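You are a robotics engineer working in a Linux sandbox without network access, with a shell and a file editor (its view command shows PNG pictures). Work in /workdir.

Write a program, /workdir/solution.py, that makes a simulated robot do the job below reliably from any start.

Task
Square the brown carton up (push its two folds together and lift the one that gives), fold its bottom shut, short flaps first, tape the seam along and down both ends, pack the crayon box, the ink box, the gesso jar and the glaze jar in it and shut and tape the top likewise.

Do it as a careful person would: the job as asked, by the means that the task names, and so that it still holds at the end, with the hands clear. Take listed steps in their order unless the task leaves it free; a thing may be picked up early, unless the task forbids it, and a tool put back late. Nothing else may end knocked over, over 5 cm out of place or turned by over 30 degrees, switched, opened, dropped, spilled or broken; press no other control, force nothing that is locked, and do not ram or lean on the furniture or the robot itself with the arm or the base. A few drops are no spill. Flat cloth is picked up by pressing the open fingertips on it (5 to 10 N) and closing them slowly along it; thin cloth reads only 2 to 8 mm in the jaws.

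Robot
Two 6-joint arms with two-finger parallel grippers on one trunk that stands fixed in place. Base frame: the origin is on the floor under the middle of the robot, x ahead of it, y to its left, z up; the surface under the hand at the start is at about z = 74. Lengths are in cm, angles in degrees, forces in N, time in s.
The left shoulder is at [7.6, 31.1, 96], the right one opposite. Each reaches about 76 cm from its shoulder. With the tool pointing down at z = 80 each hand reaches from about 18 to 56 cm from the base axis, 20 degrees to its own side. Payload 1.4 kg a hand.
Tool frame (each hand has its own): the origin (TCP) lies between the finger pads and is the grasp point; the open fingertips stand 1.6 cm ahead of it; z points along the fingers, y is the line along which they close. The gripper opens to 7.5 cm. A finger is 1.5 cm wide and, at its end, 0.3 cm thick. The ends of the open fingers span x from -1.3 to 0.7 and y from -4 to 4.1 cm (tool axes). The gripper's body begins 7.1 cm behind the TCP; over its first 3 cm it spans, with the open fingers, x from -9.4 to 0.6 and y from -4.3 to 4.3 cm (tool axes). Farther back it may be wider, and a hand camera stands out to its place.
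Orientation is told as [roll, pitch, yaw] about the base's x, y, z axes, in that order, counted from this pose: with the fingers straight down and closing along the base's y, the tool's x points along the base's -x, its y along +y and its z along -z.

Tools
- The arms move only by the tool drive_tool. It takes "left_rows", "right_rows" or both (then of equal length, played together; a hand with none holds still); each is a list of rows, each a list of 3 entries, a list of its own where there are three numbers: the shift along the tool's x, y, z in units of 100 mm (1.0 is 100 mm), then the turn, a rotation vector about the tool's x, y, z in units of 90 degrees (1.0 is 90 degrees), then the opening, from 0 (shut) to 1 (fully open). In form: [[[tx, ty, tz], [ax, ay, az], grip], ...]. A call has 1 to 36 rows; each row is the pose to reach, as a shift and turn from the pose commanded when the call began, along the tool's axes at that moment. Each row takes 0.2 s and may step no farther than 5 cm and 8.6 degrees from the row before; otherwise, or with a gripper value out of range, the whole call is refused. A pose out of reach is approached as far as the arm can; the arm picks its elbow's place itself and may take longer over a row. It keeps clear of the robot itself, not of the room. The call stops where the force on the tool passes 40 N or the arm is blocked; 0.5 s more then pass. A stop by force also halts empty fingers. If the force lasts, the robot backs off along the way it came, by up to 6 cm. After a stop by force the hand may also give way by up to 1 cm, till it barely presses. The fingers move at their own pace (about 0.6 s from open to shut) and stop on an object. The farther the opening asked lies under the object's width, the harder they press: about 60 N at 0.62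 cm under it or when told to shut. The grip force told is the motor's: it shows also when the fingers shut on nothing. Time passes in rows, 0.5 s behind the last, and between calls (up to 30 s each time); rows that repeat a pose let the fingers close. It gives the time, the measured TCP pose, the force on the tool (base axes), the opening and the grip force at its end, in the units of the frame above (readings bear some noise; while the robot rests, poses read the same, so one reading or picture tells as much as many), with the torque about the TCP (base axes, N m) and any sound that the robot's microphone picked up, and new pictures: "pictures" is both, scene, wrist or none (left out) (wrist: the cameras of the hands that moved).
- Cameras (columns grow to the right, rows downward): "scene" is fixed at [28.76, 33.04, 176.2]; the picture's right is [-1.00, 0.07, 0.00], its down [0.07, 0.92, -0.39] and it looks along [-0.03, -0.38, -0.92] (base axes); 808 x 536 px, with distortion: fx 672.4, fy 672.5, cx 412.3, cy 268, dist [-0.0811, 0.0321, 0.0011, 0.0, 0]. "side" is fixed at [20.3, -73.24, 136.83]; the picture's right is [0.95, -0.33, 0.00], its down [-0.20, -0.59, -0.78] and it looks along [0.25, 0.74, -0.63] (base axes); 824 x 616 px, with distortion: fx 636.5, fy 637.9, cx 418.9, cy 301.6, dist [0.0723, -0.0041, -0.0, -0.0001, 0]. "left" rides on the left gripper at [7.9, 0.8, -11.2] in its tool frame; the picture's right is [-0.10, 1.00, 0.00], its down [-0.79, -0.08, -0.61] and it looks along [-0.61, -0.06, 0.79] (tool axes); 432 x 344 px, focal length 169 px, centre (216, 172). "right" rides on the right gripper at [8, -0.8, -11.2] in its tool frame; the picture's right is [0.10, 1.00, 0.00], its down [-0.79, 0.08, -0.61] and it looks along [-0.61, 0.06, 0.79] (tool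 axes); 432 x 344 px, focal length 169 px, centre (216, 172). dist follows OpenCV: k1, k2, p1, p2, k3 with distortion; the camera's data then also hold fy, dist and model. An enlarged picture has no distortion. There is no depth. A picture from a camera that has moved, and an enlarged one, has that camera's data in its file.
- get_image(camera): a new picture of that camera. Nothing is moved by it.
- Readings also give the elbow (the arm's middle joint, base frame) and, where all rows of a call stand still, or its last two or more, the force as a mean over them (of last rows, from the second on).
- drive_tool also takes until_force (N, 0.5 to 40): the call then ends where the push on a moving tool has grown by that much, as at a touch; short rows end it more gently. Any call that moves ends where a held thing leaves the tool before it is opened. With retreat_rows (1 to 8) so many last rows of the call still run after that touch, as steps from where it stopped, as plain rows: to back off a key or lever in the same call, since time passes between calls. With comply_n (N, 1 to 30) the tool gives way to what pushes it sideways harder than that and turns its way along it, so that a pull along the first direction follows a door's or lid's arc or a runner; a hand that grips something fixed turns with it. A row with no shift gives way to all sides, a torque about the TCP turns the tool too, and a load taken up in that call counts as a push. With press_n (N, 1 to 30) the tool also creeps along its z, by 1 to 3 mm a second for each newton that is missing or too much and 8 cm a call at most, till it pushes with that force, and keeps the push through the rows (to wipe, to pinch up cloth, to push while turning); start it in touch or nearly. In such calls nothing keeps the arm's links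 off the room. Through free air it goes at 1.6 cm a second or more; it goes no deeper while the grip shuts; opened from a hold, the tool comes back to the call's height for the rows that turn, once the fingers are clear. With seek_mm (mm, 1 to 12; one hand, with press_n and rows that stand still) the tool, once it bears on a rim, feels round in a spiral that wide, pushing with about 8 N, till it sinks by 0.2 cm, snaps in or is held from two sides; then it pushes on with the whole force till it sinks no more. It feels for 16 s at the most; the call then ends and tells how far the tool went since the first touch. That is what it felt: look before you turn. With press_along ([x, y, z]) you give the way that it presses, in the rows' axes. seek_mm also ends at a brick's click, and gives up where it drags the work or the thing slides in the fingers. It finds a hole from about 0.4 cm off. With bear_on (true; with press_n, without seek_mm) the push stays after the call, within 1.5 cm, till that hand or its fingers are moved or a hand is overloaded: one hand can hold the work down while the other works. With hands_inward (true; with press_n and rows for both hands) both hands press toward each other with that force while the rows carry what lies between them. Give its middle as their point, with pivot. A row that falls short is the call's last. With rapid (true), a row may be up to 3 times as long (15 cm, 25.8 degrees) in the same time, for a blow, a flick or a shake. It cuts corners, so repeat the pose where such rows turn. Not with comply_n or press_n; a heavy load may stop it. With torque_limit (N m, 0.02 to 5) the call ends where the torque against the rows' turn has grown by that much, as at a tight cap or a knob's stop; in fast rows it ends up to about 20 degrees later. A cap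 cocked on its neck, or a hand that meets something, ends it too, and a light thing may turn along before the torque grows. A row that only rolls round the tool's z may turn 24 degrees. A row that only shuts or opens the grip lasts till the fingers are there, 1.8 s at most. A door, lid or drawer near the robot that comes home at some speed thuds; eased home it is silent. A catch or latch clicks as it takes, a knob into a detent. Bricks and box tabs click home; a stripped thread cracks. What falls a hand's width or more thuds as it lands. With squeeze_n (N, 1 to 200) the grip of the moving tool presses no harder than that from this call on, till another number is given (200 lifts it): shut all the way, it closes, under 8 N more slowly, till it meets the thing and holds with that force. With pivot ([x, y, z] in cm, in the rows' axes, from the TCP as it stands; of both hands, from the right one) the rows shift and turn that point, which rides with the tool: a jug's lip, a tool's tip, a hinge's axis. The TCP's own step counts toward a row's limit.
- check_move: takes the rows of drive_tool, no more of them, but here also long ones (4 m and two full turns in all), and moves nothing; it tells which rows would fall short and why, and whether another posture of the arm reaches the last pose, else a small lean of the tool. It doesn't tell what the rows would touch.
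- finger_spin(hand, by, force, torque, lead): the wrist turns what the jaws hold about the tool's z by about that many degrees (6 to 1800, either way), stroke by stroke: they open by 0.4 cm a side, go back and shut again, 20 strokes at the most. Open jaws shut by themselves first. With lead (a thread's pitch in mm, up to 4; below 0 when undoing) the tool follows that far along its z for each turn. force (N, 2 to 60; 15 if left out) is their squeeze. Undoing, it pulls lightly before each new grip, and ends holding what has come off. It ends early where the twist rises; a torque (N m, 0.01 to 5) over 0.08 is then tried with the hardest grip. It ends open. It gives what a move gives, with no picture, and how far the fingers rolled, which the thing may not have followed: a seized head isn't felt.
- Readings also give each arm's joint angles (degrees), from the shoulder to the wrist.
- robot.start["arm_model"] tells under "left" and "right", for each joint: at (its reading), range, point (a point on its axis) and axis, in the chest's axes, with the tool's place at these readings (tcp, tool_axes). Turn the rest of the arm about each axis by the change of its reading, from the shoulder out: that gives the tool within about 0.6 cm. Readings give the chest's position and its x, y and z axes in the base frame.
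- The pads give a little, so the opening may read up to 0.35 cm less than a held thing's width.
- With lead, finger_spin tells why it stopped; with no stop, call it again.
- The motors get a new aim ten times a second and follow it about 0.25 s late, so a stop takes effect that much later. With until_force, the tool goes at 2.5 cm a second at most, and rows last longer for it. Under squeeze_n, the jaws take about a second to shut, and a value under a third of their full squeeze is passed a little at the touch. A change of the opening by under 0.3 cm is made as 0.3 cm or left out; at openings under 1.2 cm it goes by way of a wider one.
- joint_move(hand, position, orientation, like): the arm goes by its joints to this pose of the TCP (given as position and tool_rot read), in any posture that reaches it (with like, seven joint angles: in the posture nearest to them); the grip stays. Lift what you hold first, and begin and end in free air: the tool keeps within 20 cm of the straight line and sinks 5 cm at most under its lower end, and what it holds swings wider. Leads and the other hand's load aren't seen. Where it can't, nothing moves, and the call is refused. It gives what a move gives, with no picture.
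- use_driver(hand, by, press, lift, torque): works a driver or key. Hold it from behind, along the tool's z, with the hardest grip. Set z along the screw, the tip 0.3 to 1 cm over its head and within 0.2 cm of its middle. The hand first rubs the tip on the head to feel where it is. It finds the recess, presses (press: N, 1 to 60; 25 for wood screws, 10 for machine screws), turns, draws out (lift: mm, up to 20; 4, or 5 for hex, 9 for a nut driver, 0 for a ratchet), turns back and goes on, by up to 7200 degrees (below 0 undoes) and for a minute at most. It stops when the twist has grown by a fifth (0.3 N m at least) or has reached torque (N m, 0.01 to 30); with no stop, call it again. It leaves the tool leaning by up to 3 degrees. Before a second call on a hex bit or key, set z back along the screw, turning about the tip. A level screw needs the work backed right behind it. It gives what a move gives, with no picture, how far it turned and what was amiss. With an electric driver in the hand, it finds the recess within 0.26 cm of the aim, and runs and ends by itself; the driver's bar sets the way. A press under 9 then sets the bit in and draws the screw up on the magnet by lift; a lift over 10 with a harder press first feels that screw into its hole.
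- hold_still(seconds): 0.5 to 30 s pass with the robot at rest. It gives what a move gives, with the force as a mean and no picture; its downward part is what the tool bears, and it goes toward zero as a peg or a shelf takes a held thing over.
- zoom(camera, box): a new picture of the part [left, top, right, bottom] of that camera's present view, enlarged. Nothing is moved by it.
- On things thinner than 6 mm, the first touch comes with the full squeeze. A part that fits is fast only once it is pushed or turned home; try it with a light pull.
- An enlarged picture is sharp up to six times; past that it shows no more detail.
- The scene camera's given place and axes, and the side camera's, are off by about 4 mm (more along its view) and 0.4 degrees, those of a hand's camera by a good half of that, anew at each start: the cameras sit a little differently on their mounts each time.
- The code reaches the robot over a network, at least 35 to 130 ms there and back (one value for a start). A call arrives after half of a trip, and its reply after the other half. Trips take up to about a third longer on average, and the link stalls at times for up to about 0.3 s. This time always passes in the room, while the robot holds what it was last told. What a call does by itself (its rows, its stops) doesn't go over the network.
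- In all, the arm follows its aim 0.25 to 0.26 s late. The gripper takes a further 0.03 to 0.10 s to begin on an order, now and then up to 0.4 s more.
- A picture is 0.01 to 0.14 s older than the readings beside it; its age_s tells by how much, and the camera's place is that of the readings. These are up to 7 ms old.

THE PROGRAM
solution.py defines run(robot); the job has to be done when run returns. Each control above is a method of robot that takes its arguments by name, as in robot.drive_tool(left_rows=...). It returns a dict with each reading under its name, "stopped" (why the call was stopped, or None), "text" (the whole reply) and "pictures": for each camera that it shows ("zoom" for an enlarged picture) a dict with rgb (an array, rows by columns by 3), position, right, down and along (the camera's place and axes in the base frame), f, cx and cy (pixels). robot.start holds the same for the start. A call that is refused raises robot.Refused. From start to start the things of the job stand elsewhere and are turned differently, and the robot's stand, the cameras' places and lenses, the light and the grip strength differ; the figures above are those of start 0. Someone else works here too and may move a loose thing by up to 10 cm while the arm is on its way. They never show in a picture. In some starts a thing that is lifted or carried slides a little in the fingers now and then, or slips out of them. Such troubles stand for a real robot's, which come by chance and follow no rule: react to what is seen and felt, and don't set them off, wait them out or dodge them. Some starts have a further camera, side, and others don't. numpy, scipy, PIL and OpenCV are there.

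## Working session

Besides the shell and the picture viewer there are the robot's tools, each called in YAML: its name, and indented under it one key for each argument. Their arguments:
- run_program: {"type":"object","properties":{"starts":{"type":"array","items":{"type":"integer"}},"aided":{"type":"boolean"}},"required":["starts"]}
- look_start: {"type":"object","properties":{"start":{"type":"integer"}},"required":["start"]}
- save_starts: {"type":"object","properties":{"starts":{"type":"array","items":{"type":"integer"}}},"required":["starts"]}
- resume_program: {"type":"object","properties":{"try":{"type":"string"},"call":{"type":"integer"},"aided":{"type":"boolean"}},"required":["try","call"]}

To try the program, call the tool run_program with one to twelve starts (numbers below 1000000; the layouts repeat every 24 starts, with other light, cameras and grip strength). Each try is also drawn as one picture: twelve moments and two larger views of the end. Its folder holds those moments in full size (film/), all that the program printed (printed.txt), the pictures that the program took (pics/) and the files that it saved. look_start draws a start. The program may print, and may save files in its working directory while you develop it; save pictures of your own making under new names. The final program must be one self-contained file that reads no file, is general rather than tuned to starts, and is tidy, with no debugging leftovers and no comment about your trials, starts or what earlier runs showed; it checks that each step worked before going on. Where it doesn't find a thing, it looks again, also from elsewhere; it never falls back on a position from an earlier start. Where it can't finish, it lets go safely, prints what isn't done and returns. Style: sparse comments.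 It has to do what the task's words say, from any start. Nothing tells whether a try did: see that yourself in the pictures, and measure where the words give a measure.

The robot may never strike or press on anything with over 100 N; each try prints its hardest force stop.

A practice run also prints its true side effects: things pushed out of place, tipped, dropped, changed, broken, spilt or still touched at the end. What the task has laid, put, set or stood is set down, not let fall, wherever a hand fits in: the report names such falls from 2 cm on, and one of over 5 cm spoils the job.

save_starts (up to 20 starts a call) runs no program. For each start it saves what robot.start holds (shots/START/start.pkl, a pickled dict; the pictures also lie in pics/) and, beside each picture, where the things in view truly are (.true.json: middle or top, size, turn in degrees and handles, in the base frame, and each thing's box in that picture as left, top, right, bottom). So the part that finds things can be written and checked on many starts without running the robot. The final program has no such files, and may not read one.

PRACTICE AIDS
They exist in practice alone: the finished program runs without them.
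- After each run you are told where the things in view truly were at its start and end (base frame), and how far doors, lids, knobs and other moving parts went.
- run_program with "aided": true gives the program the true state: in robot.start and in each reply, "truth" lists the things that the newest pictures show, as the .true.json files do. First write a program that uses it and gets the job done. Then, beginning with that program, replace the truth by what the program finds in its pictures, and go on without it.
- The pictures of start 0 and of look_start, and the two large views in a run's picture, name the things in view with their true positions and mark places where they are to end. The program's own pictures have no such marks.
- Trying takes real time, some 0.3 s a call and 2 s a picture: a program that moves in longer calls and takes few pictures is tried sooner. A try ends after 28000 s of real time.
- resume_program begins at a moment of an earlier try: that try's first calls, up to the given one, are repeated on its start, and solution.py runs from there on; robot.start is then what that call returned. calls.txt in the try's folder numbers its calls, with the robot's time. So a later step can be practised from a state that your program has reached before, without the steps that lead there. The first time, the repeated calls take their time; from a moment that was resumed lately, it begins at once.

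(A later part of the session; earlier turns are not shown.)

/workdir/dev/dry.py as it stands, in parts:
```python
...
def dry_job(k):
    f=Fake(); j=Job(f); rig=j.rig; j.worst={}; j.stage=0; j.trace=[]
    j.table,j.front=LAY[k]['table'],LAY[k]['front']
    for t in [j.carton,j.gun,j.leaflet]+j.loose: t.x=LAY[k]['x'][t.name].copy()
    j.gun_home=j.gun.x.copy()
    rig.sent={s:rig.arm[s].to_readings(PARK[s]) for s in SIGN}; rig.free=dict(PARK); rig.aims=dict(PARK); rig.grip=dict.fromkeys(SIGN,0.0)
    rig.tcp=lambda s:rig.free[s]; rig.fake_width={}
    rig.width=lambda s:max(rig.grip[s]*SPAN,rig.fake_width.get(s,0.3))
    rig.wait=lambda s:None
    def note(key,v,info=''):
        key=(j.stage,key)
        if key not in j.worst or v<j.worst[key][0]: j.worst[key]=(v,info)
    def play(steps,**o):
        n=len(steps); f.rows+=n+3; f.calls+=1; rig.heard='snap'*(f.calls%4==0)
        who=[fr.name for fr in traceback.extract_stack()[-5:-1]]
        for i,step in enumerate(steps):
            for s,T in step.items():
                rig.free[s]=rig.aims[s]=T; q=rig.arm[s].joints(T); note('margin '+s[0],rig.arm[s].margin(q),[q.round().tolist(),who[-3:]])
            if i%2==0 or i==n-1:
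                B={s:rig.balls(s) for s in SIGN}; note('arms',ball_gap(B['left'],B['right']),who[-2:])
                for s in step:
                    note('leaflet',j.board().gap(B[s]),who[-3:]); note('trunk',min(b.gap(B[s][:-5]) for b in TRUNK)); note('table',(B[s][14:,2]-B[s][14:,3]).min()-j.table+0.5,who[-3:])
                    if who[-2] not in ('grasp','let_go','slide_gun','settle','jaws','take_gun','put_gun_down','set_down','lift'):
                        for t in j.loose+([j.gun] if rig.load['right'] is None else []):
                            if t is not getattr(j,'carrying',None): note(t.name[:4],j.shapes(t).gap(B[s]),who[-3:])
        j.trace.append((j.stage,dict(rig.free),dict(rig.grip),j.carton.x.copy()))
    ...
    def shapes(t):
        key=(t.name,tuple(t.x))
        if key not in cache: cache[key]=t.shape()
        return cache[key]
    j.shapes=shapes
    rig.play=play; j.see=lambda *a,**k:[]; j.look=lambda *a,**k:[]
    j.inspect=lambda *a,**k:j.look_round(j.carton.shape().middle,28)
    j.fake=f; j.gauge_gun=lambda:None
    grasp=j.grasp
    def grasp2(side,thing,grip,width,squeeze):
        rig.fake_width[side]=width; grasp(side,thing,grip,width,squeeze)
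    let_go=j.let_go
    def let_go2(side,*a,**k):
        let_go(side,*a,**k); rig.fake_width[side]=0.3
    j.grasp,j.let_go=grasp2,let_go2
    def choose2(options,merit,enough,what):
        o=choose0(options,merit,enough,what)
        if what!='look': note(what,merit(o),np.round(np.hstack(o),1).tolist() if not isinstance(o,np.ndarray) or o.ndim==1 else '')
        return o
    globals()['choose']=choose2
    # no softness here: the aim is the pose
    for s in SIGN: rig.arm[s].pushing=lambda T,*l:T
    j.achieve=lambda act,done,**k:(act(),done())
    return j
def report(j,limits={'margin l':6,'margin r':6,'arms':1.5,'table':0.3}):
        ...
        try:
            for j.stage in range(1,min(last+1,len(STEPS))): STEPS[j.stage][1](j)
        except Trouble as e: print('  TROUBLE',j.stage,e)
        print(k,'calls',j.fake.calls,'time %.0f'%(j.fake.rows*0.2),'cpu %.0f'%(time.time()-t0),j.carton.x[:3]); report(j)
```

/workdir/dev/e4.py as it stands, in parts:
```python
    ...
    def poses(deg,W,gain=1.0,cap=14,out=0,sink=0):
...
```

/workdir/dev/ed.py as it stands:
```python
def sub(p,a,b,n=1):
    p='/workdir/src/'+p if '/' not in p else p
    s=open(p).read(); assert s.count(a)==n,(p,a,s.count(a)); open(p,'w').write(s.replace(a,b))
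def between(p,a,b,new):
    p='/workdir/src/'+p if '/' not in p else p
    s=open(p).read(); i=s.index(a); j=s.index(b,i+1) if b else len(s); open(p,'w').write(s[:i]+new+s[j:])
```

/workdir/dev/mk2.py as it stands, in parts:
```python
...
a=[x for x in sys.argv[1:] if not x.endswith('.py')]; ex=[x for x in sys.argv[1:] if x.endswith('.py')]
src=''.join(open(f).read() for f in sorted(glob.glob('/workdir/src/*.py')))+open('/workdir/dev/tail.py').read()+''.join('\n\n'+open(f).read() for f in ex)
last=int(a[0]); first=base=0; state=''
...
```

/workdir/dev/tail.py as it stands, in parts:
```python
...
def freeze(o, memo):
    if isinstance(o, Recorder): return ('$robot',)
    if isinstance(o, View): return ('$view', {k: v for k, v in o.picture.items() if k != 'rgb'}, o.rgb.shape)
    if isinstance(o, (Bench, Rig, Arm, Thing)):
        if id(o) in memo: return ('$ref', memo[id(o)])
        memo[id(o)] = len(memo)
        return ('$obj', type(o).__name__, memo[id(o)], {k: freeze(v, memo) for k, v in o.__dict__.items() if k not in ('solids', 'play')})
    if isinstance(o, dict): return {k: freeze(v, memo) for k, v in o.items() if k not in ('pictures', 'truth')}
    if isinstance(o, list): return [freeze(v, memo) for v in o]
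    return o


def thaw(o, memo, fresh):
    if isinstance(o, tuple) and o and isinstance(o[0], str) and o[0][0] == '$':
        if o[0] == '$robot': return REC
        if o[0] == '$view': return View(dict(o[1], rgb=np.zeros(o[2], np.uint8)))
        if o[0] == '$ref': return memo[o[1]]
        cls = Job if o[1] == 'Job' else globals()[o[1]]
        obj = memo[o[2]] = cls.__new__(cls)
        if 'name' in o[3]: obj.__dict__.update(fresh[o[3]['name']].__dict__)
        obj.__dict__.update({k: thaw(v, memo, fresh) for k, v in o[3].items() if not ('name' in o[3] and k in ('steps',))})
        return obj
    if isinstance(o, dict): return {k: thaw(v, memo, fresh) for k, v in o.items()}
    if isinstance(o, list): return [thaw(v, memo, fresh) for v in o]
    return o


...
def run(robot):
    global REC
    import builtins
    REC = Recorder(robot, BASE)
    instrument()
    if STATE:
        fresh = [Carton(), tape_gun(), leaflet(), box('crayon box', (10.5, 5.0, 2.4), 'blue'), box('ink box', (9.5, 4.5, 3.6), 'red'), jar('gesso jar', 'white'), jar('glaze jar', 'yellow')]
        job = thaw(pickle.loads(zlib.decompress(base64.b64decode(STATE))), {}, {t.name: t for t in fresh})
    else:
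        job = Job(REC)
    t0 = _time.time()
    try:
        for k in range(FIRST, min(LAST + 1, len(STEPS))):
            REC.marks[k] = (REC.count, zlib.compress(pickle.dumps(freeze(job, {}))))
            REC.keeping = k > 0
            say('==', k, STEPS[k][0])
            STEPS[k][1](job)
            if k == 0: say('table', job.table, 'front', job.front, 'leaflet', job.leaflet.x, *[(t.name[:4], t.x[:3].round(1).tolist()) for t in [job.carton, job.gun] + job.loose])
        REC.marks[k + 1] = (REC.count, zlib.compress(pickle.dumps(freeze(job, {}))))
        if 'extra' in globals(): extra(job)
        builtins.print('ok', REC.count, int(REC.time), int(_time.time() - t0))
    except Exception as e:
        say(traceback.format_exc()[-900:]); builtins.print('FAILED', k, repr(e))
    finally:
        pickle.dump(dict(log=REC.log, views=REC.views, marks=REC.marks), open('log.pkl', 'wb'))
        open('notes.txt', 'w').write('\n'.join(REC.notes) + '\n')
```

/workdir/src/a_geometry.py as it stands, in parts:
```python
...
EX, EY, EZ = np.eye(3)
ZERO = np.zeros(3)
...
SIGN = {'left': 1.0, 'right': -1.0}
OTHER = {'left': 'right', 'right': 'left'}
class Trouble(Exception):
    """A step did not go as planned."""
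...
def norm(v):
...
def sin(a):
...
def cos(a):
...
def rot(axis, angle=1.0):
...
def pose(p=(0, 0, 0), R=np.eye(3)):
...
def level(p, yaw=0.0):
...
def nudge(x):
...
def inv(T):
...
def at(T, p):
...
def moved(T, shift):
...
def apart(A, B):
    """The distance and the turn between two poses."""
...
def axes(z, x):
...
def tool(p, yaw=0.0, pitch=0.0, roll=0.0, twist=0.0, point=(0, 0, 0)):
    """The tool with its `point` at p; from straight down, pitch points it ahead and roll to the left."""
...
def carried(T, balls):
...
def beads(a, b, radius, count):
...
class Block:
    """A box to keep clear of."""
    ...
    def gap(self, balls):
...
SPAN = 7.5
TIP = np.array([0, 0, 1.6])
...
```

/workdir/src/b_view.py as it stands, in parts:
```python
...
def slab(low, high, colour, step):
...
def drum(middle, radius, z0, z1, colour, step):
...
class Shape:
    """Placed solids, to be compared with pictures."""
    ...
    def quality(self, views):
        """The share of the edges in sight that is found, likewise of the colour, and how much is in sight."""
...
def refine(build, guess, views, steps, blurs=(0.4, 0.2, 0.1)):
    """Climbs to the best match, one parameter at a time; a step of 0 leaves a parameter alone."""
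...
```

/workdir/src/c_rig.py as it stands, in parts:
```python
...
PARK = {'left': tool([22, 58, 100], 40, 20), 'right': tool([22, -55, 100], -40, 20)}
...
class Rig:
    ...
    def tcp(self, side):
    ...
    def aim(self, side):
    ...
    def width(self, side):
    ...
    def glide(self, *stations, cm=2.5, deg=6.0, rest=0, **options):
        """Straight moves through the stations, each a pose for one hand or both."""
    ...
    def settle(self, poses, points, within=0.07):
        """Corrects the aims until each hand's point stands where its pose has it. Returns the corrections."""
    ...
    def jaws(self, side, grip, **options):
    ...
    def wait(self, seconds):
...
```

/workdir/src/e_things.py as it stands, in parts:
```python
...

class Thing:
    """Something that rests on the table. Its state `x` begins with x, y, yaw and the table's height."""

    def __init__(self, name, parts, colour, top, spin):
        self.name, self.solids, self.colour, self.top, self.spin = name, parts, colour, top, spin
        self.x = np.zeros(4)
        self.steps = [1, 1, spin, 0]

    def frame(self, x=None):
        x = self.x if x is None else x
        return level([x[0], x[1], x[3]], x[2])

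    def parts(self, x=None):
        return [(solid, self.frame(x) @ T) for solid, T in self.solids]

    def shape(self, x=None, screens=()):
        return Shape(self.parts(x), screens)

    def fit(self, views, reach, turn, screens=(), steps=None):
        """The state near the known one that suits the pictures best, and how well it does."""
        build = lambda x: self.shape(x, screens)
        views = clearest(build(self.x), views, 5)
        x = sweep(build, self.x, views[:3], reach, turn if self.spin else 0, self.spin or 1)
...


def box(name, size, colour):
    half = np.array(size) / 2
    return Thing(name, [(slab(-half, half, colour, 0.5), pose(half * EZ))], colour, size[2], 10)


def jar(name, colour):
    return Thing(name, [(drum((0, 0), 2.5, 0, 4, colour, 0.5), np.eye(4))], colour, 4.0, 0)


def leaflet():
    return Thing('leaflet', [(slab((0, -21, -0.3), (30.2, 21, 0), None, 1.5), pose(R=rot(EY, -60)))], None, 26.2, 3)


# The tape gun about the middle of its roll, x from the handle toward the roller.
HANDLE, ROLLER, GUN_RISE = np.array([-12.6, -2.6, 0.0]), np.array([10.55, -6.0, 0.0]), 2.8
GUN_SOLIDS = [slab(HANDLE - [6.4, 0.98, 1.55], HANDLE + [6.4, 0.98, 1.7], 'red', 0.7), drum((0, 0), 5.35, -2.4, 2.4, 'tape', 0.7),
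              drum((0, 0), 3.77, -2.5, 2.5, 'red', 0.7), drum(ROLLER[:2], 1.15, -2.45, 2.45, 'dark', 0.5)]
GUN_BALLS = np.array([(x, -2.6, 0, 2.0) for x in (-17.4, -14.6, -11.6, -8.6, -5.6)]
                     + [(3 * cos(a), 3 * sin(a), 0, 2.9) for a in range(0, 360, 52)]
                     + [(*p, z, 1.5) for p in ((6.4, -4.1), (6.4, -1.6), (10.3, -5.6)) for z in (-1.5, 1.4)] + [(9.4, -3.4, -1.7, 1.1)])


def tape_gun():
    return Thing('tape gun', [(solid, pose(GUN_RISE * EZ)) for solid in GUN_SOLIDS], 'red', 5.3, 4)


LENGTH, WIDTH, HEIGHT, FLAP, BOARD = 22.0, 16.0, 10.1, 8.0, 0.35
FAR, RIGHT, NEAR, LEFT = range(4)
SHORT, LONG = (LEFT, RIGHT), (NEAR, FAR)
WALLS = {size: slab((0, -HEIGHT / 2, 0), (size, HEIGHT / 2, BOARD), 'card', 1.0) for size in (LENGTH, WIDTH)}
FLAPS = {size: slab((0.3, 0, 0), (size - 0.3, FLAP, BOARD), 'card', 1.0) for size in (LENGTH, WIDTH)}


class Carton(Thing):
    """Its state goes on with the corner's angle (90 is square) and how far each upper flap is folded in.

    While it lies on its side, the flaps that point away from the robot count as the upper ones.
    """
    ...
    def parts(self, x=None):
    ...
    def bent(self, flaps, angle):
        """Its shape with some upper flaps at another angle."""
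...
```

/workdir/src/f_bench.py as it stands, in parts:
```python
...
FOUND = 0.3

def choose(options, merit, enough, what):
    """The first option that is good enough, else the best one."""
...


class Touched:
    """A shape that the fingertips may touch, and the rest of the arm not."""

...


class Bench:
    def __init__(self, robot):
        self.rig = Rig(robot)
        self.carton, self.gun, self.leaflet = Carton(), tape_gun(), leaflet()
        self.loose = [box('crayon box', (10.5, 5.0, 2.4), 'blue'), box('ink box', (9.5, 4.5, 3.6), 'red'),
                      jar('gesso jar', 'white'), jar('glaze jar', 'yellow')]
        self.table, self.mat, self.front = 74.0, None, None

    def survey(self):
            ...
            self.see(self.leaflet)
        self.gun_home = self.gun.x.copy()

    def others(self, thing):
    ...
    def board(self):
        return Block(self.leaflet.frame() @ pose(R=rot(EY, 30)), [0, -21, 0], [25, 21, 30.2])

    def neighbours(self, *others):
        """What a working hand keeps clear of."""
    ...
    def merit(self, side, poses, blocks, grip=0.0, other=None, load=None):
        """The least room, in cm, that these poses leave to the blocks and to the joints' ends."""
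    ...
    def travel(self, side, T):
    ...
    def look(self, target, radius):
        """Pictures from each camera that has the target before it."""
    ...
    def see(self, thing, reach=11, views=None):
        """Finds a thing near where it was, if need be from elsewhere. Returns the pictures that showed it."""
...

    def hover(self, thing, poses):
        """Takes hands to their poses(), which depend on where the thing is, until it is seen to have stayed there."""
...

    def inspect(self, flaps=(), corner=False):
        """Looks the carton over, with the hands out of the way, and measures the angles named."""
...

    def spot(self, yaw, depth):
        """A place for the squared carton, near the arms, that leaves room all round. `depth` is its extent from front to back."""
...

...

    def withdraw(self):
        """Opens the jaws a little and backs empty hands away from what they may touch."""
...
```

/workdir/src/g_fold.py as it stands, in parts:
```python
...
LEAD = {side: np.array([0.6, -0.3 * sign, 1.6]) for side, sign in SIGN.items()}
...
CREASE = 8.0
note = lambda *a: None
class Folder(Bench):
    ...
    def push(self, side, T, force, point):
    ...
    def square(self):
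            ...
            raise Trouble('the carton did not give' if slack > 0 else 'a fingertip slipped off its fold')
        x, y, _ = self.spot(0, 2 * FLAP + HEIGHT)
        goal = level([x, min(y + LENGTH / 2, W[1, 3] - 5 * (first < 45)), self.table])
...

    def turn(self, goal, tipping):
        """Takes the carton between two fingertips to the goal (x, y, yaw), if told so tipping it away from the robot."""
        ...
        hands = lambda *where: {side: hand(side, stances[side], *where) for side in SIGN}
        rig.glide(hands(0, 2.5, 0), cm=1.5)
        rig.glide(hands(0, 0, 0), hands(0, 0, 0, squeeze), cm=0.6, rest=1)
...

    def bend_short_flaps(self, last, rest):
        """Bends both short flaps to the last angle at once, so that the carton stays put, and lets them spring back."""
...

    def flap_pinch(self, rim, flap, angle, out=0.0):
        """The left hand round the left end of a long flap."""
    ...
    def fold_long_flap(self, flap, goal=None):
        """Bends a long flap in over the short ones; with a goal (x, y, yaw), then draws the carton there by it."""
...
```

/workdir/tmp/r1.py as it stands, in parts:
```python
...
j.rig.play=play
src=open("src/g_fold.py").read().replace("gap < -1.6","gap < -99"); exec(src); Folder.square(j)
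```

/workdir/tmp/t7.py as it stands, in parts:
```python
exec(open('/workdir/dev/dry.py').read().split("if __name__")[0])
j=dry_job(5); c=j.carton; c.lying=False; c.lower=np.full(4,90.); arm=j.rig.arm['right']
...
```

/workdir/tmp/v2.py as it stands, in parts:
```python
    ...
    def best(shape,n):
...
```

```bash
cd /workdir && cp -r src tmp/src_bak1 && cat > tmp/e.py <<'E'
exec(open('/workdir/dev/ed.py').read())
# ---- things
between('e_things.py','class Thing:','    def frame(self','''class Thing:
    """Something that rests on the table. Its state `x` begins with x, y, yaw and the table's height.

    `width` is what the jaws read on it, `balls` cover it, and `weight` is a force with the point where it acts.
    """

    def __init__(self, name, solids, colour, top, spin, width=0.0, balls=None, weight=(1.0, ZERO)):
        self.name, self.solids, self.colour, self.top, self.spin = name, solids, colour, top, spin
        self.width, self.balls, self.weight = width, balls, weight
        self.x = np.zeros(4)
        self.steps = [1, 1, spin, 0]

''')
sub('e_things.py','return [(solid, self.frame(x) @ T) for solid, T in self.solids]','return [(solid, self.frame(x)) for solid in self.solids]')
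between('e_things.py','def box(name','LENGTH, WIDTH','''def box(name, size, colour):
    half = np.array(size) / 2
    balls = beads(half * [-0.6, 0, 1], half * [0.6, 0, 1], half[1], 3)
    return Thing(name, [slab(half * [-1, -1, 0], half * [1, 1, 2], colour, 0.5)], colour, size[2], 10, size[1], balls)


def jar(name, colour):
    return Thing(name, [drum((0, 0), 2.5, 0, 4, colour, 0.5)], colour, 4.0, 0, 5.0, np.array([(0, 0, 2, 2.7)]))


class Leaflet(Thing):
    def __init__(self):
        super().__init__('leaflet', [slab((0, -21, -0.3), (30.2, 21, 0), None, 1.5)], None, 26.2, 3)

    def frame(self, x=None):
        return super().frame(x) @ pose(R=rot(EY, -60))


# The tape gun as it lies, from under the middle of its roll; x runs from the handle toward the roller.
HANDLE, ROLLER, ROLLER_RADIUS = np.array([-12.6, -2.6, 2.8]), np.array([10.55, -6.0, 2.8]), 1.15


def tape_gun():
    solids = [slab(HANDLE - [6.4, 0.98, 1.55], HANDLE + [6.4, 0.98, 1.7], 'red', 0.7), drum((0, 0), 5.35, 0.4, 5.2, 'tape', 0.7),
              drum((0, 0), 3.77, 0.3, 5.3, 'red', 0.7), drum(ROLLER[:2], ROLLER_RADIUS, 0.35, 5.25, 'dark', 0.5)]
    balls = np.array([(x, -2.6, 2.8, 2.0) for x in (-17.4, -14.6, -11.6, -8.6, -5.6)]
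                     + [(3 * cos(a), 3 * sin(a), 2.8, 2.9) for a in range(0, 360, 52)]
                     + [(*p, z, 1.5) for p in ((6.4, -4.1), (6.4, -1.6), (10.3, -5.6)) for z in (1.3, 4.2)] + [(9.4, -3.4, 1.1, 1.1)])
    return Thing('tape gun', solids, 'red', 5.3, 4, 2.0, balls, (4.8, np.array([-2.6, -1.1, 2.8])))


def goods():
    return [box('crayon box', (10.5, 5.0, 2.4), 'blue'), box('ink box', (9.5, 4.5, 3.6), 'red'),
            jar('gesso jar', 'white'), jar('glaze jar', 'yellow')]


''')
# ---- bench
between('f_bench.py','def choose(','class Touched','''def best(options, merit, enough):
    """The first option that is good enough, else the best one, each with its merit before it."""
    found = (-np.inf, None)
    for option in options:
        found = max(found, (merit(option), option), key=lambda entry: entry[0])
        if found[0] >= enough:
            break
    return found


def choose(options, merit, enough, what):
    value, option = best(options, merit, enough)
    if value < -1:
        raise Trouble(f'there is no room or reach to {what}')
    return option


''')
between('f_bench.py','        self.carton, self.gun, self.leaflet = ','        self.table, self.mat','''        self.carton, self.gun, self.leaflet, self.loose = Carton(), tape_gun(), Leaflet(), goods()
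''')
sub('f_bench.py','''        self.gun_home = self.gun.x.copy()
''','')
sub('f_bench.py','return Block(self.leaflet.frame() @ pose(R=rot(EY, 30)), [0, -21, 0], [25, 21, 30.2])','return Block(self.leaflet.frame(), [0, -21, -25], [30.2, 21, 0])')
between('f_bench.py','    def hover(self','    def inspect(','''    def park(self, *sides):
        for side in sides:
            self.travel(side, PARK[side])

    def hover(self, thing, poses):
        """Takes hands to their poses(), which depend on where the thing is, until it is seen to have stayed there."""
        for _ in range(4):
            before, aims = thing.frame(), poses()
            for side, T in aims.items():
                self.travel(side, T)
            self.see(thing)
            shift, turn = apart(before, thing.frame())
            if shift < 2 and turn < 10:
                for side, T in poses().items():
                    if np.max(np.array(apart(self.rig.aim(side), T)) / [2, 10]) > 1:
                        self.travel(side, T)
                return
        raise Trouble(f'the {thing.name} does not stay in its place')

''')
between('f_bench.py','    def spot(self','    def withdraw(','''    def spots(self, depth, wish=(41, -12), yaws=(0,)):
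        """Places (x, y, yaw) near the wish that leave the squared carton room, the best first. `depth` is its size from front to back."""
        others = np.vstack([thing.shape().edges for thing in [self.gun, self.leaflet, *self.loose]])
        others = others[others[:, 2] < self.table + 5.5]

        def worth(p):
            beyond = abs(at(inv(level([*p[:2], 0], p[2])), others)[:, :2]) - np.array([depth, LENGTH + 1]) / 2
            room = (norm(np.maximum(beyond, 0)) + np.minimum(beyond.max(1), 0)).min()
            return 4 * min(room, 2) + 0.6 * min(room, 4.5) + 1.5 * min(p[0] - 7.5 - self.front, 0) - 0.4 * norm(p[:2] - wish)

        places = sorted(np.array(list(product(np.arange(35.0, 54), np.arange(-28.0, -4, 1.5), yaws))), key=worth, reverse=True)
        return [p for p in places[:150] if worth(p) > worth(places[0]) - 5]

''')
# ---- fold
sub('g_fold.py','x, y, _ = self.spot(0, 2 * FLAP + HEIGHT)','x, y, _ = self.spots(2 * FLAP + HEIGHT)[0]')
between('g_fold.py','    def turn(self','        rig.glide(hands(0, 2.5, 0)','''    def turn(self, goals, tipping):
        """Takes the carton between two fingertips to one of the goals (x, y, yaw), if told so tipping it away from the robot."""
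        rig, carton = self.rig, self.carton
        outline = at(inv(carton.frame()), carton.shape().edges)
        balance = (cos(carton.x[5:]).mean() - cos(carton.lower).mean()) * 1.25 * EZ
        hold = balance if not tipping else balance - 4.2 * carton.frame()[:3, :3].T @ rot(EZ, carton.x[2]) @ EX
        squeeze, blocks = 7, self.neighbours(carton)

        def hand(side, goal, stance, s, out, lift, force=0.0):
            (pitch, last_pitch), lean, swing = stance
            x, y, yaw = carton.x[:3] + s * (goal - carton.x[:3])
            R = rot(EZ, yaw) @ rot(EY, 90 * s * tipping) @ rot(EZ, -carton.x[2]) @ carton.frame()[:3, :3]
            K, sign = pose([x, y, self.table - (outline @ R[2]).min() + lift], R), SIGN[side]
            # Set a little askew, the fingertips keep an untaped carton from folding flat again.
            p = hold + sign * np.array([0.5 * (not self.taped), LENGTH / 2 + BOARD + out, 0])
            T = tool(at(K, p), yaw * (1 - swing), pitch + s * (last_pitch - pitch), -sign * lean, sign * 12, LEAD[side])
            return self.push(side, T, -sign * force * R[:, 1], LEAD[side])

        def stance(side, goal):
            pitches = [(62, -5), (62, 5), (55, 5), (70, 15), (62, 20), (62, 30)] if tipping else [(30, 30), (45, 45), (15, 15), (45, 20), (20, 45)]
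            places = [(0, 4, 4), (0, 3, 0), (1, 3, 0)] + [(s, 0, 0.7, squeeze) for s in np.linspace(0, 1, 5)]
            room = lambda stance: self.merit(side, [hand(side, goal, stance, *place) for place in places], blocks)
            return best(product(pitches, (40, 33, 48), (0, 0.4)), room, 0.7)

        rig.grip = dict.fromkeys(SIGN, 0.0)
        goal = choose(goals[:24:2], lambda goal: min(stance(side, goal)[0] for side in SIGN), 0.7, 'take the carton')
        self.hover(carton, lambda: {side: hand(side, goal, stance(side, goal)[1], 0, 4, 4) for side in SIGN})
        stances = {side: stance(side, goal)[1] for side in SIGN}
        note('stances', goal, *stances.values())
        hands = lambda *where: {side: hand(side, goal, stances[side], *where) for side in SIGN}
''')
between('g_fold.py','    def bend_short_flaps','    def flap_pinch','''    def fold_short_flaps(self):
        """Bends both short flaps in at once, so that the carton stays put, and far enough for them to stay there."""
        rig, carton = self.rig, self.carton
        first, last, rest = min(carton.x[5 + flap] for flap in SHORT), 122, 70

        def finger(side, stance, angle, off=0.0, up=0.0, force=0.0):
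            sign, rim = SIGN[side], carton.rim()
            pitch, lean, across = stance
            lean += np.interp(angle, [-40, 0, 120], [30, 15, 0])
            along, normal = np.array([0, -sign * sin(angle), cos(angle)]), np.array([0, sign * cos(angle), sin(angle)])
            point = TIP + 0.6 * max(sin(angle), 0) * EX
            p = [across, sign * LENGTH / 2, up - BOARD] + 6.3 * along + (BOARD + off) * normal
            return self.push(side, rim @ tool(p, 0, pitch, -sign * lean, point=point), -force * rim[:3, :3] @ normal, point)

        def stance(side):
            blocks = self.neighbours(carton)
            shapes = {a: blocks + [Touched(carton.bent(SHORT, a))] for a in np.linspace(0, last, 4)}
            room = lambda stance: min(self.merit(side, [finger(side, stance, first, 4), finger(side, stance, rest - 20, 0, 6)], blocks),
                                      *(self.merit(side, [finger(side, stance, a)], shapes[a]) for a in shapes))
            return choose(product((30, 22, 38, 46), (17, 25, 33), (1, 2.5, -0.5)), room, 0.4, 'bend the short flaps')

        rig.grip = dict.fromkeys(SIGN, 0.0)
        self.hover(carton, lambda: {side: finger(side, stance(side), first, 4) for side in SIGN})
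        stances = {side: stance(side) for side in SIGN}
        note('stances', *stances.values())
        fingers = lambda *where: {side: finger(side, stances[side], *where) for side in SIGN}
        sweep = [fingers(a, 0, 0, min(0.04 * (a - first), 3)) for a in np.arange(last, first, -8)[::-1]]
        rig.glide(fingers(first, 4), *sweep, cm=1.2)
        rig.wait(CREASE)
        rig.glide(*[fingers(a) for a in np.linspace(last, rest - 20, 5)[1:]], fingers(rest - 20, 0, 6), cm=1.5)
        carton.x[[5 + flap for flap in SHORT]] = rest

''')
E
python3 tmp/e.py
cat > src/h_hold.py <<'E'


# ---------------------------------------------------------------- picking up and setting down

def backed(T):
    """The pose from which a grip is approached."""
    return moved(T, 4 * EZ - 4 * T[:3, 2])


class Handler(Folder):
    def __init__(self, robot):
        super().__init__(robot)
        self.held = {}

    def opening(self, thing):
        return min(1.0, (thing.width + 3.2) / SPAN)

    def grip_room(self, side, thing, grip, blocks, x=None):
        T = thing.frame(x) @ grip
        return self.merit(side, [T, backed(T), moved(T, 8 * EZ)], blocks, self.opening(thing))

    def hold(self, side, thing, grip):
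        self.held[side] = thing, grip
        self.rig.load[side] = carried(inv(grip), thing.balls)
        self.rig.weight[side] = thing.weight[0] * EZ, at(inv(grip), thing.weight[1])

    def unload(self, side):
        self.held.pop(side, None)
        self.rig.load[side], self.rig.weight[side] = None, (ZERO, ZERO)

    def holds(self, side):
        return side in self.held and self.rig.width(side) > self.held[side][0].width - 1.2

    def check_hold(self, side):
        if not self.holds(side):
            raise Trouble(f'the {self.held[side][0].name} slipped out of the fingers')

    def grasp(self, side, thing, pick_grip):
        """Shuts the jaws on a thing; pick_grip() gives the hand's pose in its frame, for where it is now."""
        rig = self.rig
        self.park(OTHER[side])
        rig.grip[side] = self.opening(thing)
        self.hover(thing, lambda: {side: backed(thing.frame() @ pick_grip())})
        grip = pick_grip()
        T = thing.frame() @ grip
        rig.glide({side: backed(T)}, {side: moved(T, 2.5 * EZ)}, cm=1.5, rest=1)
        rig.settle({side: T}, {side: TIP}, 0.15)
        if not -0.7 < rig.jaws(side, 0.0, squeeze_n=200 if thing is self.gun else 45) - thing.width < 0.9:
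            raise Trouble(f'the fingers missed the {thing.name}')
        self.hold(side, thing, grip)
        return grip

    def lift(self, side):
        T = self.rig.aim(side)
        self.rig.glide({side: moved(T, 2 * EZ)}, cm=0.4, deg=2, rest=1)
        self.check_hold(side)
        self.rig.glide({side: moved(T, 8 * EZ)}, cm=1.5)
        self.check_hold(side)

    def let_go(self, side, opening):
        self.unload(side)
        self.rig.glide({side: self.rig.tcp(side)}, rest=1)
        self.rig.jaws(side, opening)

    def set_down(self, side, x=None):
        """Sets what the hand holds on the table, by default where it came from."""
        rig, (thing, grip) = self.rig, self.held[side]
        T = thing.frame(x) @ grip
        self.travel(side, moved(T, 8 * EZ))
        rig.glide({side: moved(T, 2 * EZ)}, cm=1.5)
        self.check_hold(side)
        rig.glide({side: moved(T, -0.3 * EZ)}, cm=0.4, rest=1)
        self.let_go(side, self.opening(thing))
        thing.x = thing.x if x is None else x.copy()
        rig.glide({side: moved(T, 3 * EZ)}, {side: backed(T)}, cm=1.5)

    def recover(self):
        """Frees both hands and backs them away from what they may touch."""
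        for side in list(self.held):
            if not self.holds(side):
                self.unload(side)
        self.withdraw()
        for side in list(self.held):
            self.set_down(side)
E
git mv 2>/dev/null; rm src/h_tape.py; cat > src/i_tape.py <<'E'


# ---------------------------------------------------------------- taping

# The hand on the gun's handle: the grip to turn it on the table, and the grip to work with.
TURNING = tool(HANDLE + [3.5, 0, -0.5], pitch=20)
WORKING = pose(HANDLE + [3.5, 0, -0.7], axes([sin(25), 0, -cos(25)], EX))
# Where the roller's middle runs, from the middle of the seam, and how hard it has to press for the tape to stick.
END, TOP, LOW, PRESS = LENGTH / 2 + BOARD + ROLLER_RADIUS, BOARD + ROLLER_RADIUS, -7.0, 5.0
HEEL = TIP + 0.6 * EX


class Taper(Handler):
    gun_home = None

    def slide_gun(self, pick_goal):
        """Turns the gun on the table, for the wrist cannot take the working grip the way it lies."""
        rig, gun = self.rig, self.gun
        self.grasp('right', gun, lambda: TURNING)
        if self.gun_home is None:
            self.gun_home = gun.x.copy()
        goal = pick_goal()
        ends = [gun.frame() @ TURNING, gun.frame(goal) @ TURNING]
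        rig.glide(*[{'right': moved(T, 0.2 * EZ)} for T in ends], {'right': ends[1]}, cm=1, deg=4)
        gun.x = goal.copy()
        self.let_go('right', self.opening(gun))
        rig.glide({'right': moved(ends[1], 3 * EZ)}, {'right': backed(ends[1])}, cm=1.5)

    def gun_dock(self):
        gun, others = self.gun, [self.board()] + [thing.shape() for thing in self.loose]
        others.append(Block(self.carton.frame(), [-10, -13, -20], [10, 13, 20]))
        pivot = at(gun.frame(self.gun_home), TURNING[:3, 3])

        def dock(dx, dy, yaw):
            return np.array([*(pivot + [dx, dy, 0] - rot(EZ, yaw) @ TURNING[:3, 3])[:2], yaw, self.table])

        def room(x):
            G = gun.frame(x)
            return min(*(self.grip_room('right', gun, grip, others, x) for grip in (TURNING, WORKING)), at(G, HANDLE)[0] - self.front - 2,
                       *(block.gap(carried(G, gun.balls)) - 1 for block in others))

        docks = [dock(dx, dy, yaw) for dx in (-4, -7, -10, -13, -16, 0) for dy in (0, 3, -3) for yaw in (42, 48, 55, 62)]
        return choose(docks, room, 1.2, 'turn the tape gun')

    def take_gun(self):
        if self.gun_home is None or self.grip_room('right', self.gun, WORKING, self.neighbours(self.gun)) < 0:
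            self.slide_gun(self.gun_dock)
        self.grasp('right', self.gun, lambda: WORKING)
        self.lift('right')

    def gauge_gun(self):
        """Measures how the gun sits in the hand, as the cameras see it."""
        T, (gun, grip) = self.rig.tcp('right'), self.held['right']
        place = lambda x: T @ nudge([0, 0, 0, 0, x[6], 0]) @ inv(grip) @ nudge(x[:6])
        build = lambda x: Shape([(solid, place(x)) for solid in gun.solids], self.carton.parts())
        views = self.look(place(np.zeros(7))[:3, 3], 20)
        x = refine(build, np.zeros(7), views, [1, 1, 1, 3, 3, 3, 4], (0.8, 0.4, 0.2, 0.1))
        note('gauge', x, np.array(build(x).quality(views)), len(views))
        if build(x).quality(views)[0] < FOUND:
            raise Trouble('the tape gun is not seen in the hand')
        self.hold('right', gun, inv(place(x)) @ T)

    def roller(self, rim, grip, y, z, lean, force=(0, 0)):
        """The right hand with the roller at y, z from the middle of the seam, the handle leaning the way of the tape."""
        T = rim @ pose([0, y, z], rot(EX, -lean) @ axes(-EX, -EZ)) @ pose(-ROLLER) @ grip
        return self.push('right', T, rim[:3, 1:3] @ force, at(inv(grip), ROLLER))

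    def astride(self, rim, z, force=0.0):
        """The open left hand on both long flaps."""
        return self.push('left', rim @ tool([0, 5 + 0.4 * max(z - 7, 0), z], -90, 55, point=HEEL), -force * EZ, HEEL)

    def aside(self, rim, z, force=0.0):
        """The shut left hand on the carton's far left corner, out of the gun's way."""
        return self.push('left', rim @ tool([6.5, 8, z], -140, 50, twist=-30, point=HEEL), -force * EZ, HEEL)

    def taping_spot(self):
        load, blocks = carried(inv(WORKING), self.gun.balls), self.neighbours(self.carton, self.gun)
        stations = [(-END - 5, LOW, 0), (-END, LOW, 0, (PRESS, 0)), (END + 1.6, TOP, 55), (END, LOW, 55, (-PRESS, 0)), (END + 10, LOW, 5)]

        def room(spot):
            rim = self.carton.frame(np.r_[spot, self.carton.x[3:]]) @ pose(HEIGHT / 2 * EZ)
            lefts = [self.astride(rim, 11), self.astride(rim, 0, 18), self.aside(rim, 3), self.aside(rim, 0, 22), self.flap_pinch(rim, FAR, 42)]
            return min(self.merit('left', lefts, blocks),
                       self.merit('right', [self.roller(rim, WORKING, *station) for station in stations], blocks, 0.3, load=load))

        return choose(self.spots(WIDTH + 1, yaws=(45, 40, 35)), room, 0.7, 'tape the carton')

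    def tape(self):
        """Runs tape up the right end, along the seam and down the left end, while the left hand holds the carton down."""
        rig, carton = self.rig, self.carton
        roller = lambda *where: {'right': self.roller(carton.rim(), self.held['right'][1], *where)}
        astride = lambda *where: {'left': self.astride(carton.rim(), *where)}
        aside = lambda *where: {'left': self.aside(carton.rim(), *where)}
        roller_is = lambda: at(inv(carton.rim()) @ rig.tcp('right') @ inv(self.held['right'][1]), ROLLER)[1:]

        def bear_down(hand, force):
            rig.glide(hand(3), cm=1.5)
            rig.glide(hand(2, 3), hand(BOARD, force), cm=0.7, rest=1)
            note('hold', at(inv(carton.rim()) @ rig.tcp('left'), HEEL))
            if abs(at(inv(carton.rim()) @ rig.tcp('left'), HEEL)[2]) > 1:
                raise Trouble('the left hand does not bear on the flaps')

        def set_roller(y, z, lean, force):
            rig.glide(roller(y, z, lean), roller(y, z, lean, force), cm=0.5, deg=2, rest=2)
            note('set', roller_is())
            if norm(roller_is() - (y, z)) > 2.2:
                raise Trouble('the roller does not bear on the carton')
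            return roller_is()

        def roll(*stations):
            rig.glide(*[roller(*station) for station in stations], cm=0.6, deg=2.5, rest=1)
            note('rolled', roller_is(), rig.heard)
            self.check_hold('right')
            if 'rip' not in rig.heard:
                raise Trouble('the tape does not stick')

        self.take_gun()
        rig.grip['left'] = 1.0
        self.hover(carton, lambda: {**astride(11), **roller(-END - 5, LOW, 0)})
        self.gauge_gun()
        rig.glide(astride(7), cm=1.5)
        bear_down(astride, 18)
        try:
            rig.glide(roller(-END - 1.5, LOW, 0), cm=1.5)
            y = set_roller(-END, LOW, 0, (PRESS, 0))[0]
            roll((y, LOW, 0, (PRESS, 0)), (y, -0.7, 0, (PRESS, 0)))
            rig.glide(roller(y, 0, 0, (1.5, 0)), roller(y, TOP + 0.3, 0), roller(-LENGTH / 2 + 1, TOP + 0.6, 0), cm=0.6, deg=2)
            z = set_roller(-LENGTH / 2 + 1, TOP, 0, (0, -PRESS))[1]
            roll((-3, z, 0, (0.5, -PRESS)))
            rig.glide(astride(BOARD), astride(3), cm=1.5)
            rig.grip['left'] = 0.0
            bear_down(aside, 22)
            roll((4, z, 30, (0.5, -PRESS)), (LENGTH / 2 - 1, z, 55, (0.5, -PRESS)))
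            rig.glide(roller(LENGTH / 2, z, 55, (0.5, -1)), roller(END + 1.6, z, 55), roller(END + 1.6, -2, 55), cm=0.6, deg=2, rest=2)
            y = set_roller(END, -2, 55, (-PRESS, -0.5))[0]
            roll((y, -2, 55, (-PRESS, -0.5)), (y, LOW, 55, (-PRESS, -0.5)))
            for out in range(0, 13, 2):
                rig.glide(roller(END + out, LOW, max(55 - 5 * out, 0)), cm=0.7, deg=3)
                if 'snap' in rig.heard:
                    break
            note('cut', out, rig.heard)
            carton.x[5:] = 90
        finally:
            self.leave_carton(roller_is()[0])
        self.set_down('right')

    def leave_carton(self, y):
        """Takes the gun off whichever face it is on, so far that the tape is cut, and lifts the left hand."""
        rig, rim = self.rig, self.carton.rim()
        T = rig.tcp('right')
        away = moved(T, rim[:3, 1] * np.sign(y) * np.clip(END + 2 - abs(y), 0, 2) * (abs(y) > LENGTH / 2))
        rig.glide({'right': T}, {'right': away}, cm=1)
        rig.glide({'left': rig.tcp('left')}, {'left': moved(rig.tcp('left'), 4 * EZ)}, cm=1.5)
        self.park('left')
        roller_z = at(inv(rim) @ T @ inv(self.held['right'][1]), ROLLER)[2]
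        rig.glide({'right': moved(away, (4 - roller_z) * EZ)}, {'right': self.roller(rim, self.held['right'][1], 0, 10, 10)}, cm=2)
E
cat > src/j_pack.py <<'E'


# ---------------------------------------------------------------- packing

# The middle of what the pads hold a low thing by.
PAD = np.array([-0.3, 0, 0.6])
# For each thing its end of the carton, its row and the pitches of the hand that suit. The hand is nearly as long
# as the opening, so its pitch decides how far from the end the fingers come down.
SLOTS = {'crayon box': (1, 2.8, (25, 35, 15, 42)), 'ink box': (1, -3.0, (25, 35, 15, 42)),
         'gesso jar': (-1, 3.0, (18, 24, 12)), 'glaze jar': (-1, -3.0, (35, 39, 30))}
ENTRY = HEIGHT + FLAP + 1.7


def from_middle(pitch):
    return 1.45 + 0.15 * pitch


def grip_on(thing, heading, pitch, ahead=0.0, roll=0.0, skew=0.0):
    return level(ZERO, heading) @ tool([ahead, 0, max(1.85, thing.top - 1.1)], skew, pitch, roll, point=PAD)


def headings(thing):
    return (0, 180) if thing.spin else range(0, 360, 20)


class Packer(Taper):
    def slot(self, thing, pitch, up, row_share=1.0, back=0.0, x=None):
        """The right hand with the thing at a height over its place in the carton."""
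        end, row, _ = SLOTS[thing.name]
        floor = Thing.frame(self.carton, x) @ pose(2 * BOARD * EZ)
        place = level([row * row_share, end * (from_middle(pitch) - back), up], 90 * end)
        return floor @ place @ grip_on(thing, 0, pitch, roll=-8 * end * np.sign(row) * row_share)

    def packing_spots(self):
        def room(spot):
            x = np.r_[spot, self.table]
            return self.merit('right', [self.slot(thing, SLOTS[thing.name][2][0], *where, x=x) for thing in self.loose for where in ((0, 1), (ENTRY, 0))], [])

        spots = self.spots(WIDTH + 1, (38, -21), (10, 15, 20, 25))
        return sorted(spots, key=lambda spot: max(1.5 - room(spot), 0))

    def packing_grip(self, thing, blocks, x=None):
        """The room that the best grip to pack a thing with leaves, and that grip's heading and pitch."""
        ahead = lambda pitch: (from_middle(pitch) + thing.length / 2 + 0.7 - LENGTH / 2) * bool(thing.spin)
        options = [(heading, pitch, ahead(pitch)) for pitch in SLOTS[thing.name][2] for heading in headings(thing)]
        return best(options, lambda option: self.grip_room('right', thing, grip_on(thing, *option), blocks, x), 1.5)

    def bring_nearer(self, thing):
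        """The left hand moves a thing to where the right one can take it."""
        blocks = self.neighbours(thing)
        reaches = [(0, 0, 0)] + bool(thing.spin) * list(product((0, -3), (0, 14, -14), (0, 25, -25)))
        options = [(heading, pitch, *reach) for reach in reaches for pitch in (20, 35, 5, 48) for heading in headings(thing)]
        pick = lambda: choose(options, lambda option: self.grip_room('left', thing, grip_on(thing, *option), blocks), 1, f'take the {thing.name}')
        self.grasp('left', thing, lambda: grip_on(thing, *pick()))
        # The jaws have turned the thing square to themselves.
        heading, pitch, ahead, roll, skew = pick()
        grip = grip_on(thing, heading, pitch, ahead, roll)
        thing.x[2] += skew
        self.hold('left', thing, grip)
        self.lift('left')

        def room(x):
            free = min(block.gap(carried(thing.frame(x), thing.balls)) for block in blocks) - 1
            free = min(free, self.grip_room('left', thing, grip, blocks, x)) if free > 0 else free - 2
            return min(free, self.packing_grip(thing, blocks, x)[0]) if free > 0 else free - 2

        places = sorted(product(self.front + np.arange(2, 26, 3), np.arange(-6, 26, 3)), key=lambda p: norm(np.subtract(p, (40, 4))))
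        turns = [yaw - heading for yaw in ((30, -120, 10, -100, 50, -140) if thing.spin else (-40, -80, 0))]
        self.set_down('left', choose([np.array([*p, turn, self.table]) for p in places for turn in turns], room, 1.2, f'move the {thing.name}'))

    def pack(self, thing):
        rig, carton = self.rig, self.carton
        plan = lambda: self.packing_grip(thing, self.neighbours(thing))
        self.see(thing)
        for _ in range(2):
            if plan()[0] < 0.6:
                self.bring_nearer(thing)

        def pick_grip():
            room, option = plan()
            if room < -0.3:
                raise Trouble(f'the {thing.name} is out of reach')
            return grip_on(thing, *option)

        self.grasp('right', thing, pick_grip)
        pitch = plan()[1][1]
        slot = lambda *where: {'right': self.slot(thing, pitch, *where)}
        self.lift('right')
        self.hover(carton, lambda: slot(ENTRY, 0, 1.5))
        self.check_hold('right')
        way = [(ENTRY, 0, 1.5), (ENTRY - 2.5, 0, 1.5), (ENTRY - 4, 0), (ENTRY - 8, 0.2), (8, 0.4), (4.5, 1), (2, 1), (0.2, 1)]
        done = 1
        try:
            for done in range(2, len(way) + 1):
                rig.glide(slot(*way[done - 2]), slot(*way[done - 1]), cm=0.8, deg=3, rest=1)
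                lag = rig.tcp('right')[2, 3] - rig.aim('right')[2, 3]
                note('down', way[done - 1], at(inv(rig.aim('right')) @ rig.tcp('right'), PAD) - PAD, lag, rig.width('right'))
                if lag > 1.3 and done < len(way):
                    raise Trouble(f'the {thing.name} does not go into the carton')
            self.let_go('right', (thing.width + 1.1) / SPAN)
            self.loose.remove(thing)
        finally:
            rig.glide(*[slot(*where) for where in way[:done][::-1]], cm=1.3)
E
sed -i 's/self.width, self.balls, self.weight = width, balls, weight/self.width, self.balls, self.weight = width, balls, weight\n        self.length = max((np.ptp(solid.edges[:, 0]) for solid in solids), default=0)/' src/e_things.py
cat > src/k_job.py <<'E'


# ---------------------------------------------------------------- the job

class Job(Packer):
    def achieve(self, act, done, tries=3):
        """Repeats an action until a look shows that it has worked."""
        for _ in range(tries):
            try:
                act()
            except Trouble as trouble:
                print(f'Trying again: {trouble}.')
                self.recover()
            if done():
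                return
        raise Trouble('it did not work in several tries')

    def square_up(self):
        def done():
            self.inspect(corner=True)
            return abs(self.carton.x[4] - 90) < 8
        self.achieve(self.square, done)

    def tip(self, spots=None):
        carton = self.carton
        depth = WIDTH + 1 if carton.lying else 2 * FLAP + HEIGHT
        lying = carton.lying

        def done():
            self.inspect()
            return carton.lying != lying
        self.achieve(lambda: self.turn(spots() if spots else self.spots(depth), True), done)

    def straighten(self):
        def done():
            self.inspect()
            return abs(self.carton.x[2]) < 12
        self.achieve(lambda: self.turn(self.spots(WIDTH + 1), False), done)

    def stand_up(self):
        self.tip(self.packing_spots)

    def short_flaps(self):
        def done():
            self.inspect(SHORT)
            return min(self.carton.x[5 + flap] for flap in SHORT) > 50
        self.achieve(self.fold_short_flaps, done)

    def near_flap(self):
        def done():
            self.inspect(LONG)
            return self.carton.x[5 + NEAR] > 30
        self.achieve(lambda: self.fold_long_flap(NEAR), done)

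    def far_flap(self):
        def done():
            self.inspect(LONG)
            return self.carton.x[5 + FAR] > 30
        self.achieve(lambda: self.fold_long_flap(FAR, self.taping_spot()), done)

    def seal(self):
        def done():
            self.inspect(LONG)
            return min(self.carton.x[5 + flap] for flap in LONG) > 80
        self.achieve(self.tape, done)
        self.taped = True

    def pack_next(self):
        thing = self.loose[0]
        self.achieve(lambda: self.pack(thing), lambda: thing not in self.loose)

    def return_gun(self):
        def done():
            self.see(self.gun)
            shift, turn = apart(self.gun.frame(), self.gun.frame(self.gun_home))
            return shift < 2 and turn < 10
        self.achieve(lambda: self.slide_gun(lambda: self.gun_home), done)
        self.park(*SIGN)


STEPS = [('find the things', Job.survey), ('square the carton up', Job.square_up), ('turn its bottom up', Job.tip),
         ('fold the short bottom flaps', Job.short_flaps), ('fold the near bottom flap', Job.near_flap), ('fold the far bottom flap', Job.far_flap),
         ('tape the bottom', Job.seal), ('set the carton straight', Job.straighten), ('lay it on its side', Job.tip), ('stand it up', Job.stand_up),
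         *[(f'pack the {name}', Job.pack_next) for name in SLOTS],
         ('fold the short top flaps', Job.short_flaps), ('fold the near top flap', Job.near_flap), ('fold the far top flap', Job.far_flap),
         ('tape the top', Job.seal), ('put the tape gun back', Job.return_gun)]
E
cat > tmp/e.py <<'E'
exec(open('/workdir/dev/ed.py').read())
p='/workdir/dev/dry.py'
sub(p,"    j.gun_home=j.gun.x.copy()\n","")
sub(p,"rig.heard='snap'*(f.calls%4==0)","rig.heard='rip'+'snap'*(f.calls%5==0)")
between(p,"                    if who[-2] not in","        j.trace","""                    if not set(who[-3:-1])&{'grasp','let_go','slide_gun','settle','jaws','set_down','lift'}:
                        for t in j.loose+[j.gun]:
                            if t not in [h[0] for h in j.held.values()]: note(t.name[:4],j.shapes(t).gap(B[s]),who[-3:])
                    if who[-2]=='travel' or 'leave_carton' in who: note('carton',j.shapes(j.carton).gap(B[s][B[s][:,3]>1.05]),who[-4:])
""")
sub(p,"key=(t.name,tuple(t.x))","key=(t.name,tuple(t.x),getattr(t,'lying',0))")
between(p,"    grasp=j.grasp","    def choose2","""    grasp=j.grasp
    def grasp2(side,thing,grip):
        rig.fake_width[side]=thing.width; j.grasps.append(side[0]+':'+thing.name[:3]); return grasp(side,thing,grip)
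    unload=j.unload
    def unload2(side):
        unload(side); rig.fake_width[side]=0.3
    j.grasp,j.unload=grasp2,unload2; j.grasps=[]
""")
sub(p,"if what!='look': note(what,merit(o),np.round(np.hstack(o),1).tolist() if not isinstance(o,np.ndarray) or o.ndim==1 else '')","if what!='look': note(what,merit(o),np.round(np.hstack(o),0).astype(int).tolist() if not isinstance(o,np.ndarray) or o.ndim==1 else '')")
sub(p,"            for j.stage in range(1,min(last+1,len(STEPS))): STEPS[j.stage][1](j)","            spots=[]\n            for j.stage in range(1,min(last+1,len(STEPS))):\n                STEPS[j.stage][1](j)\n                if j.stage in (2,5,9,16): spots.append(j.carton.x[:3].round().astype(int).tolist())")
sub(p,"j.carton.x[:3]); report(j)","str(spots).replace(' ',''),*[g for g in j.grasps if g[0]=='l']); report(j)")
p='/workdir/dev/tail.py'
sub(p,"fresh = [Carton(), tape_gun(), leaflet(), box('crayon box', (10.5, 5.0, 2.4), 'blue'), box('ink box', (9.5, 4.5, 3.6), 'red'), jar('gesso jar', 'white'), jar('glaze jar', 'yellow')]","fresh = [Carton(), tape_gun(), Leaflet(), *goods()]")
sub(p,"        cls = Job if o[1] == 'Job' else globals()[o[1]]\n","        cls = Job if o[1] == 'Job' else type(fresh[o[3]['name']]) if 'name' in o[3] else globals()[o[1]]\n")
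sub(p,"    if isinstance(o, list): return [freeze(v, memo) for v in o]\n","    if isinstance(o, list) or isinstance(o, tuple) and any(isinstance(v, Thing) for v in o): return [freeze(v, memo) for v in o]\n")
sub(p,"    else:\n        job = Job(REC)","        job.__dict__.setdefault('held', {}); job.rig.__dict__.setdefault('aims', {}); job.rig.__dict__.setdefault('weight', dict.fromkeys(SIGN, (ZERO, ZERO)))\n    else:\n        job = Job(REC)")
E
python3 tmp/e.py; time python3 dev/dry.py 18 3 5
```

```text
  TROUBLE 16 a pose is out of reach of the left arm
3 calls 250 time 622 cpu 7 [[41,-12,0],[43,-12,35],[41,-18,20]] l:cra l:ink
    stage 6 arms -2.4 ['tape', 'glide']
    stage 6 table -0.0 ['tape', 'set_down', 'glide']
    stage 6 carton -0.5 ['<lambda>', 'tape', 'leave_carton', 'glide']
    stage 10 table -1.1 ['bring_nearer', 'set_down', 'glide']
    stage 11 table -0.2 ['bring_nearer', 'set_down', 'glide']
    stage 12 table 0.1 ['pack', 'lift', 'glide']
    stage 13 table 0.1 ['pack', 'lift', 'glide']
    stage 15 margin l 2.5 [[35.0, 53.0, 125.0, -86.0, 45.0, 76.0], ['<lambda>', 'fold_long_flap', 'glide']]
  TROUBLE 16 a pose is out of reach of the left arm
5 calls 237 time 591 cpu 7 [[41,-13,0],[42,-16,35],[38,-20,10]] l:gla
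    stage 1 tape -0.1 ['<lambda>', 'square', 'glide']
    stage 2 margin r 5.4 [[-12.0, 41.0, 70.0, 83.0, 52.0, -27.0], ['<lambda>', 'turn', 'glide']]
    stage 6 arms 0.5 ['tape', 'glide']
    stage 6 table -0.0 ['tape', 'set_down', 'glide']
    stage 6 carton -0.5 ['<lambda>', 'tape', 'leave_carton', 'glide']
    stage 10 table -0.5 ['pack', 'lift', 'glide']
    stage 11 margin r 5.8 [[35.0, 70.0, 30.0, 49.0, 59.0, -41.0], ['pack', 'lift', 'glide']]
    stage 12 table 0.1 ['pack', 'lift', 'glide']
    stage 13 margin r 6.0 [[19.0, 16.0, 88.0, 82.0, 125.0, 101.0], ['<lambda>', 'pack', 'glide']]
    stage 13 table -0.5 ['bring_nearer', 'set_down', 'glide']
real	0m15.361s
user	0m14.850s
sys	0m0.178s
```

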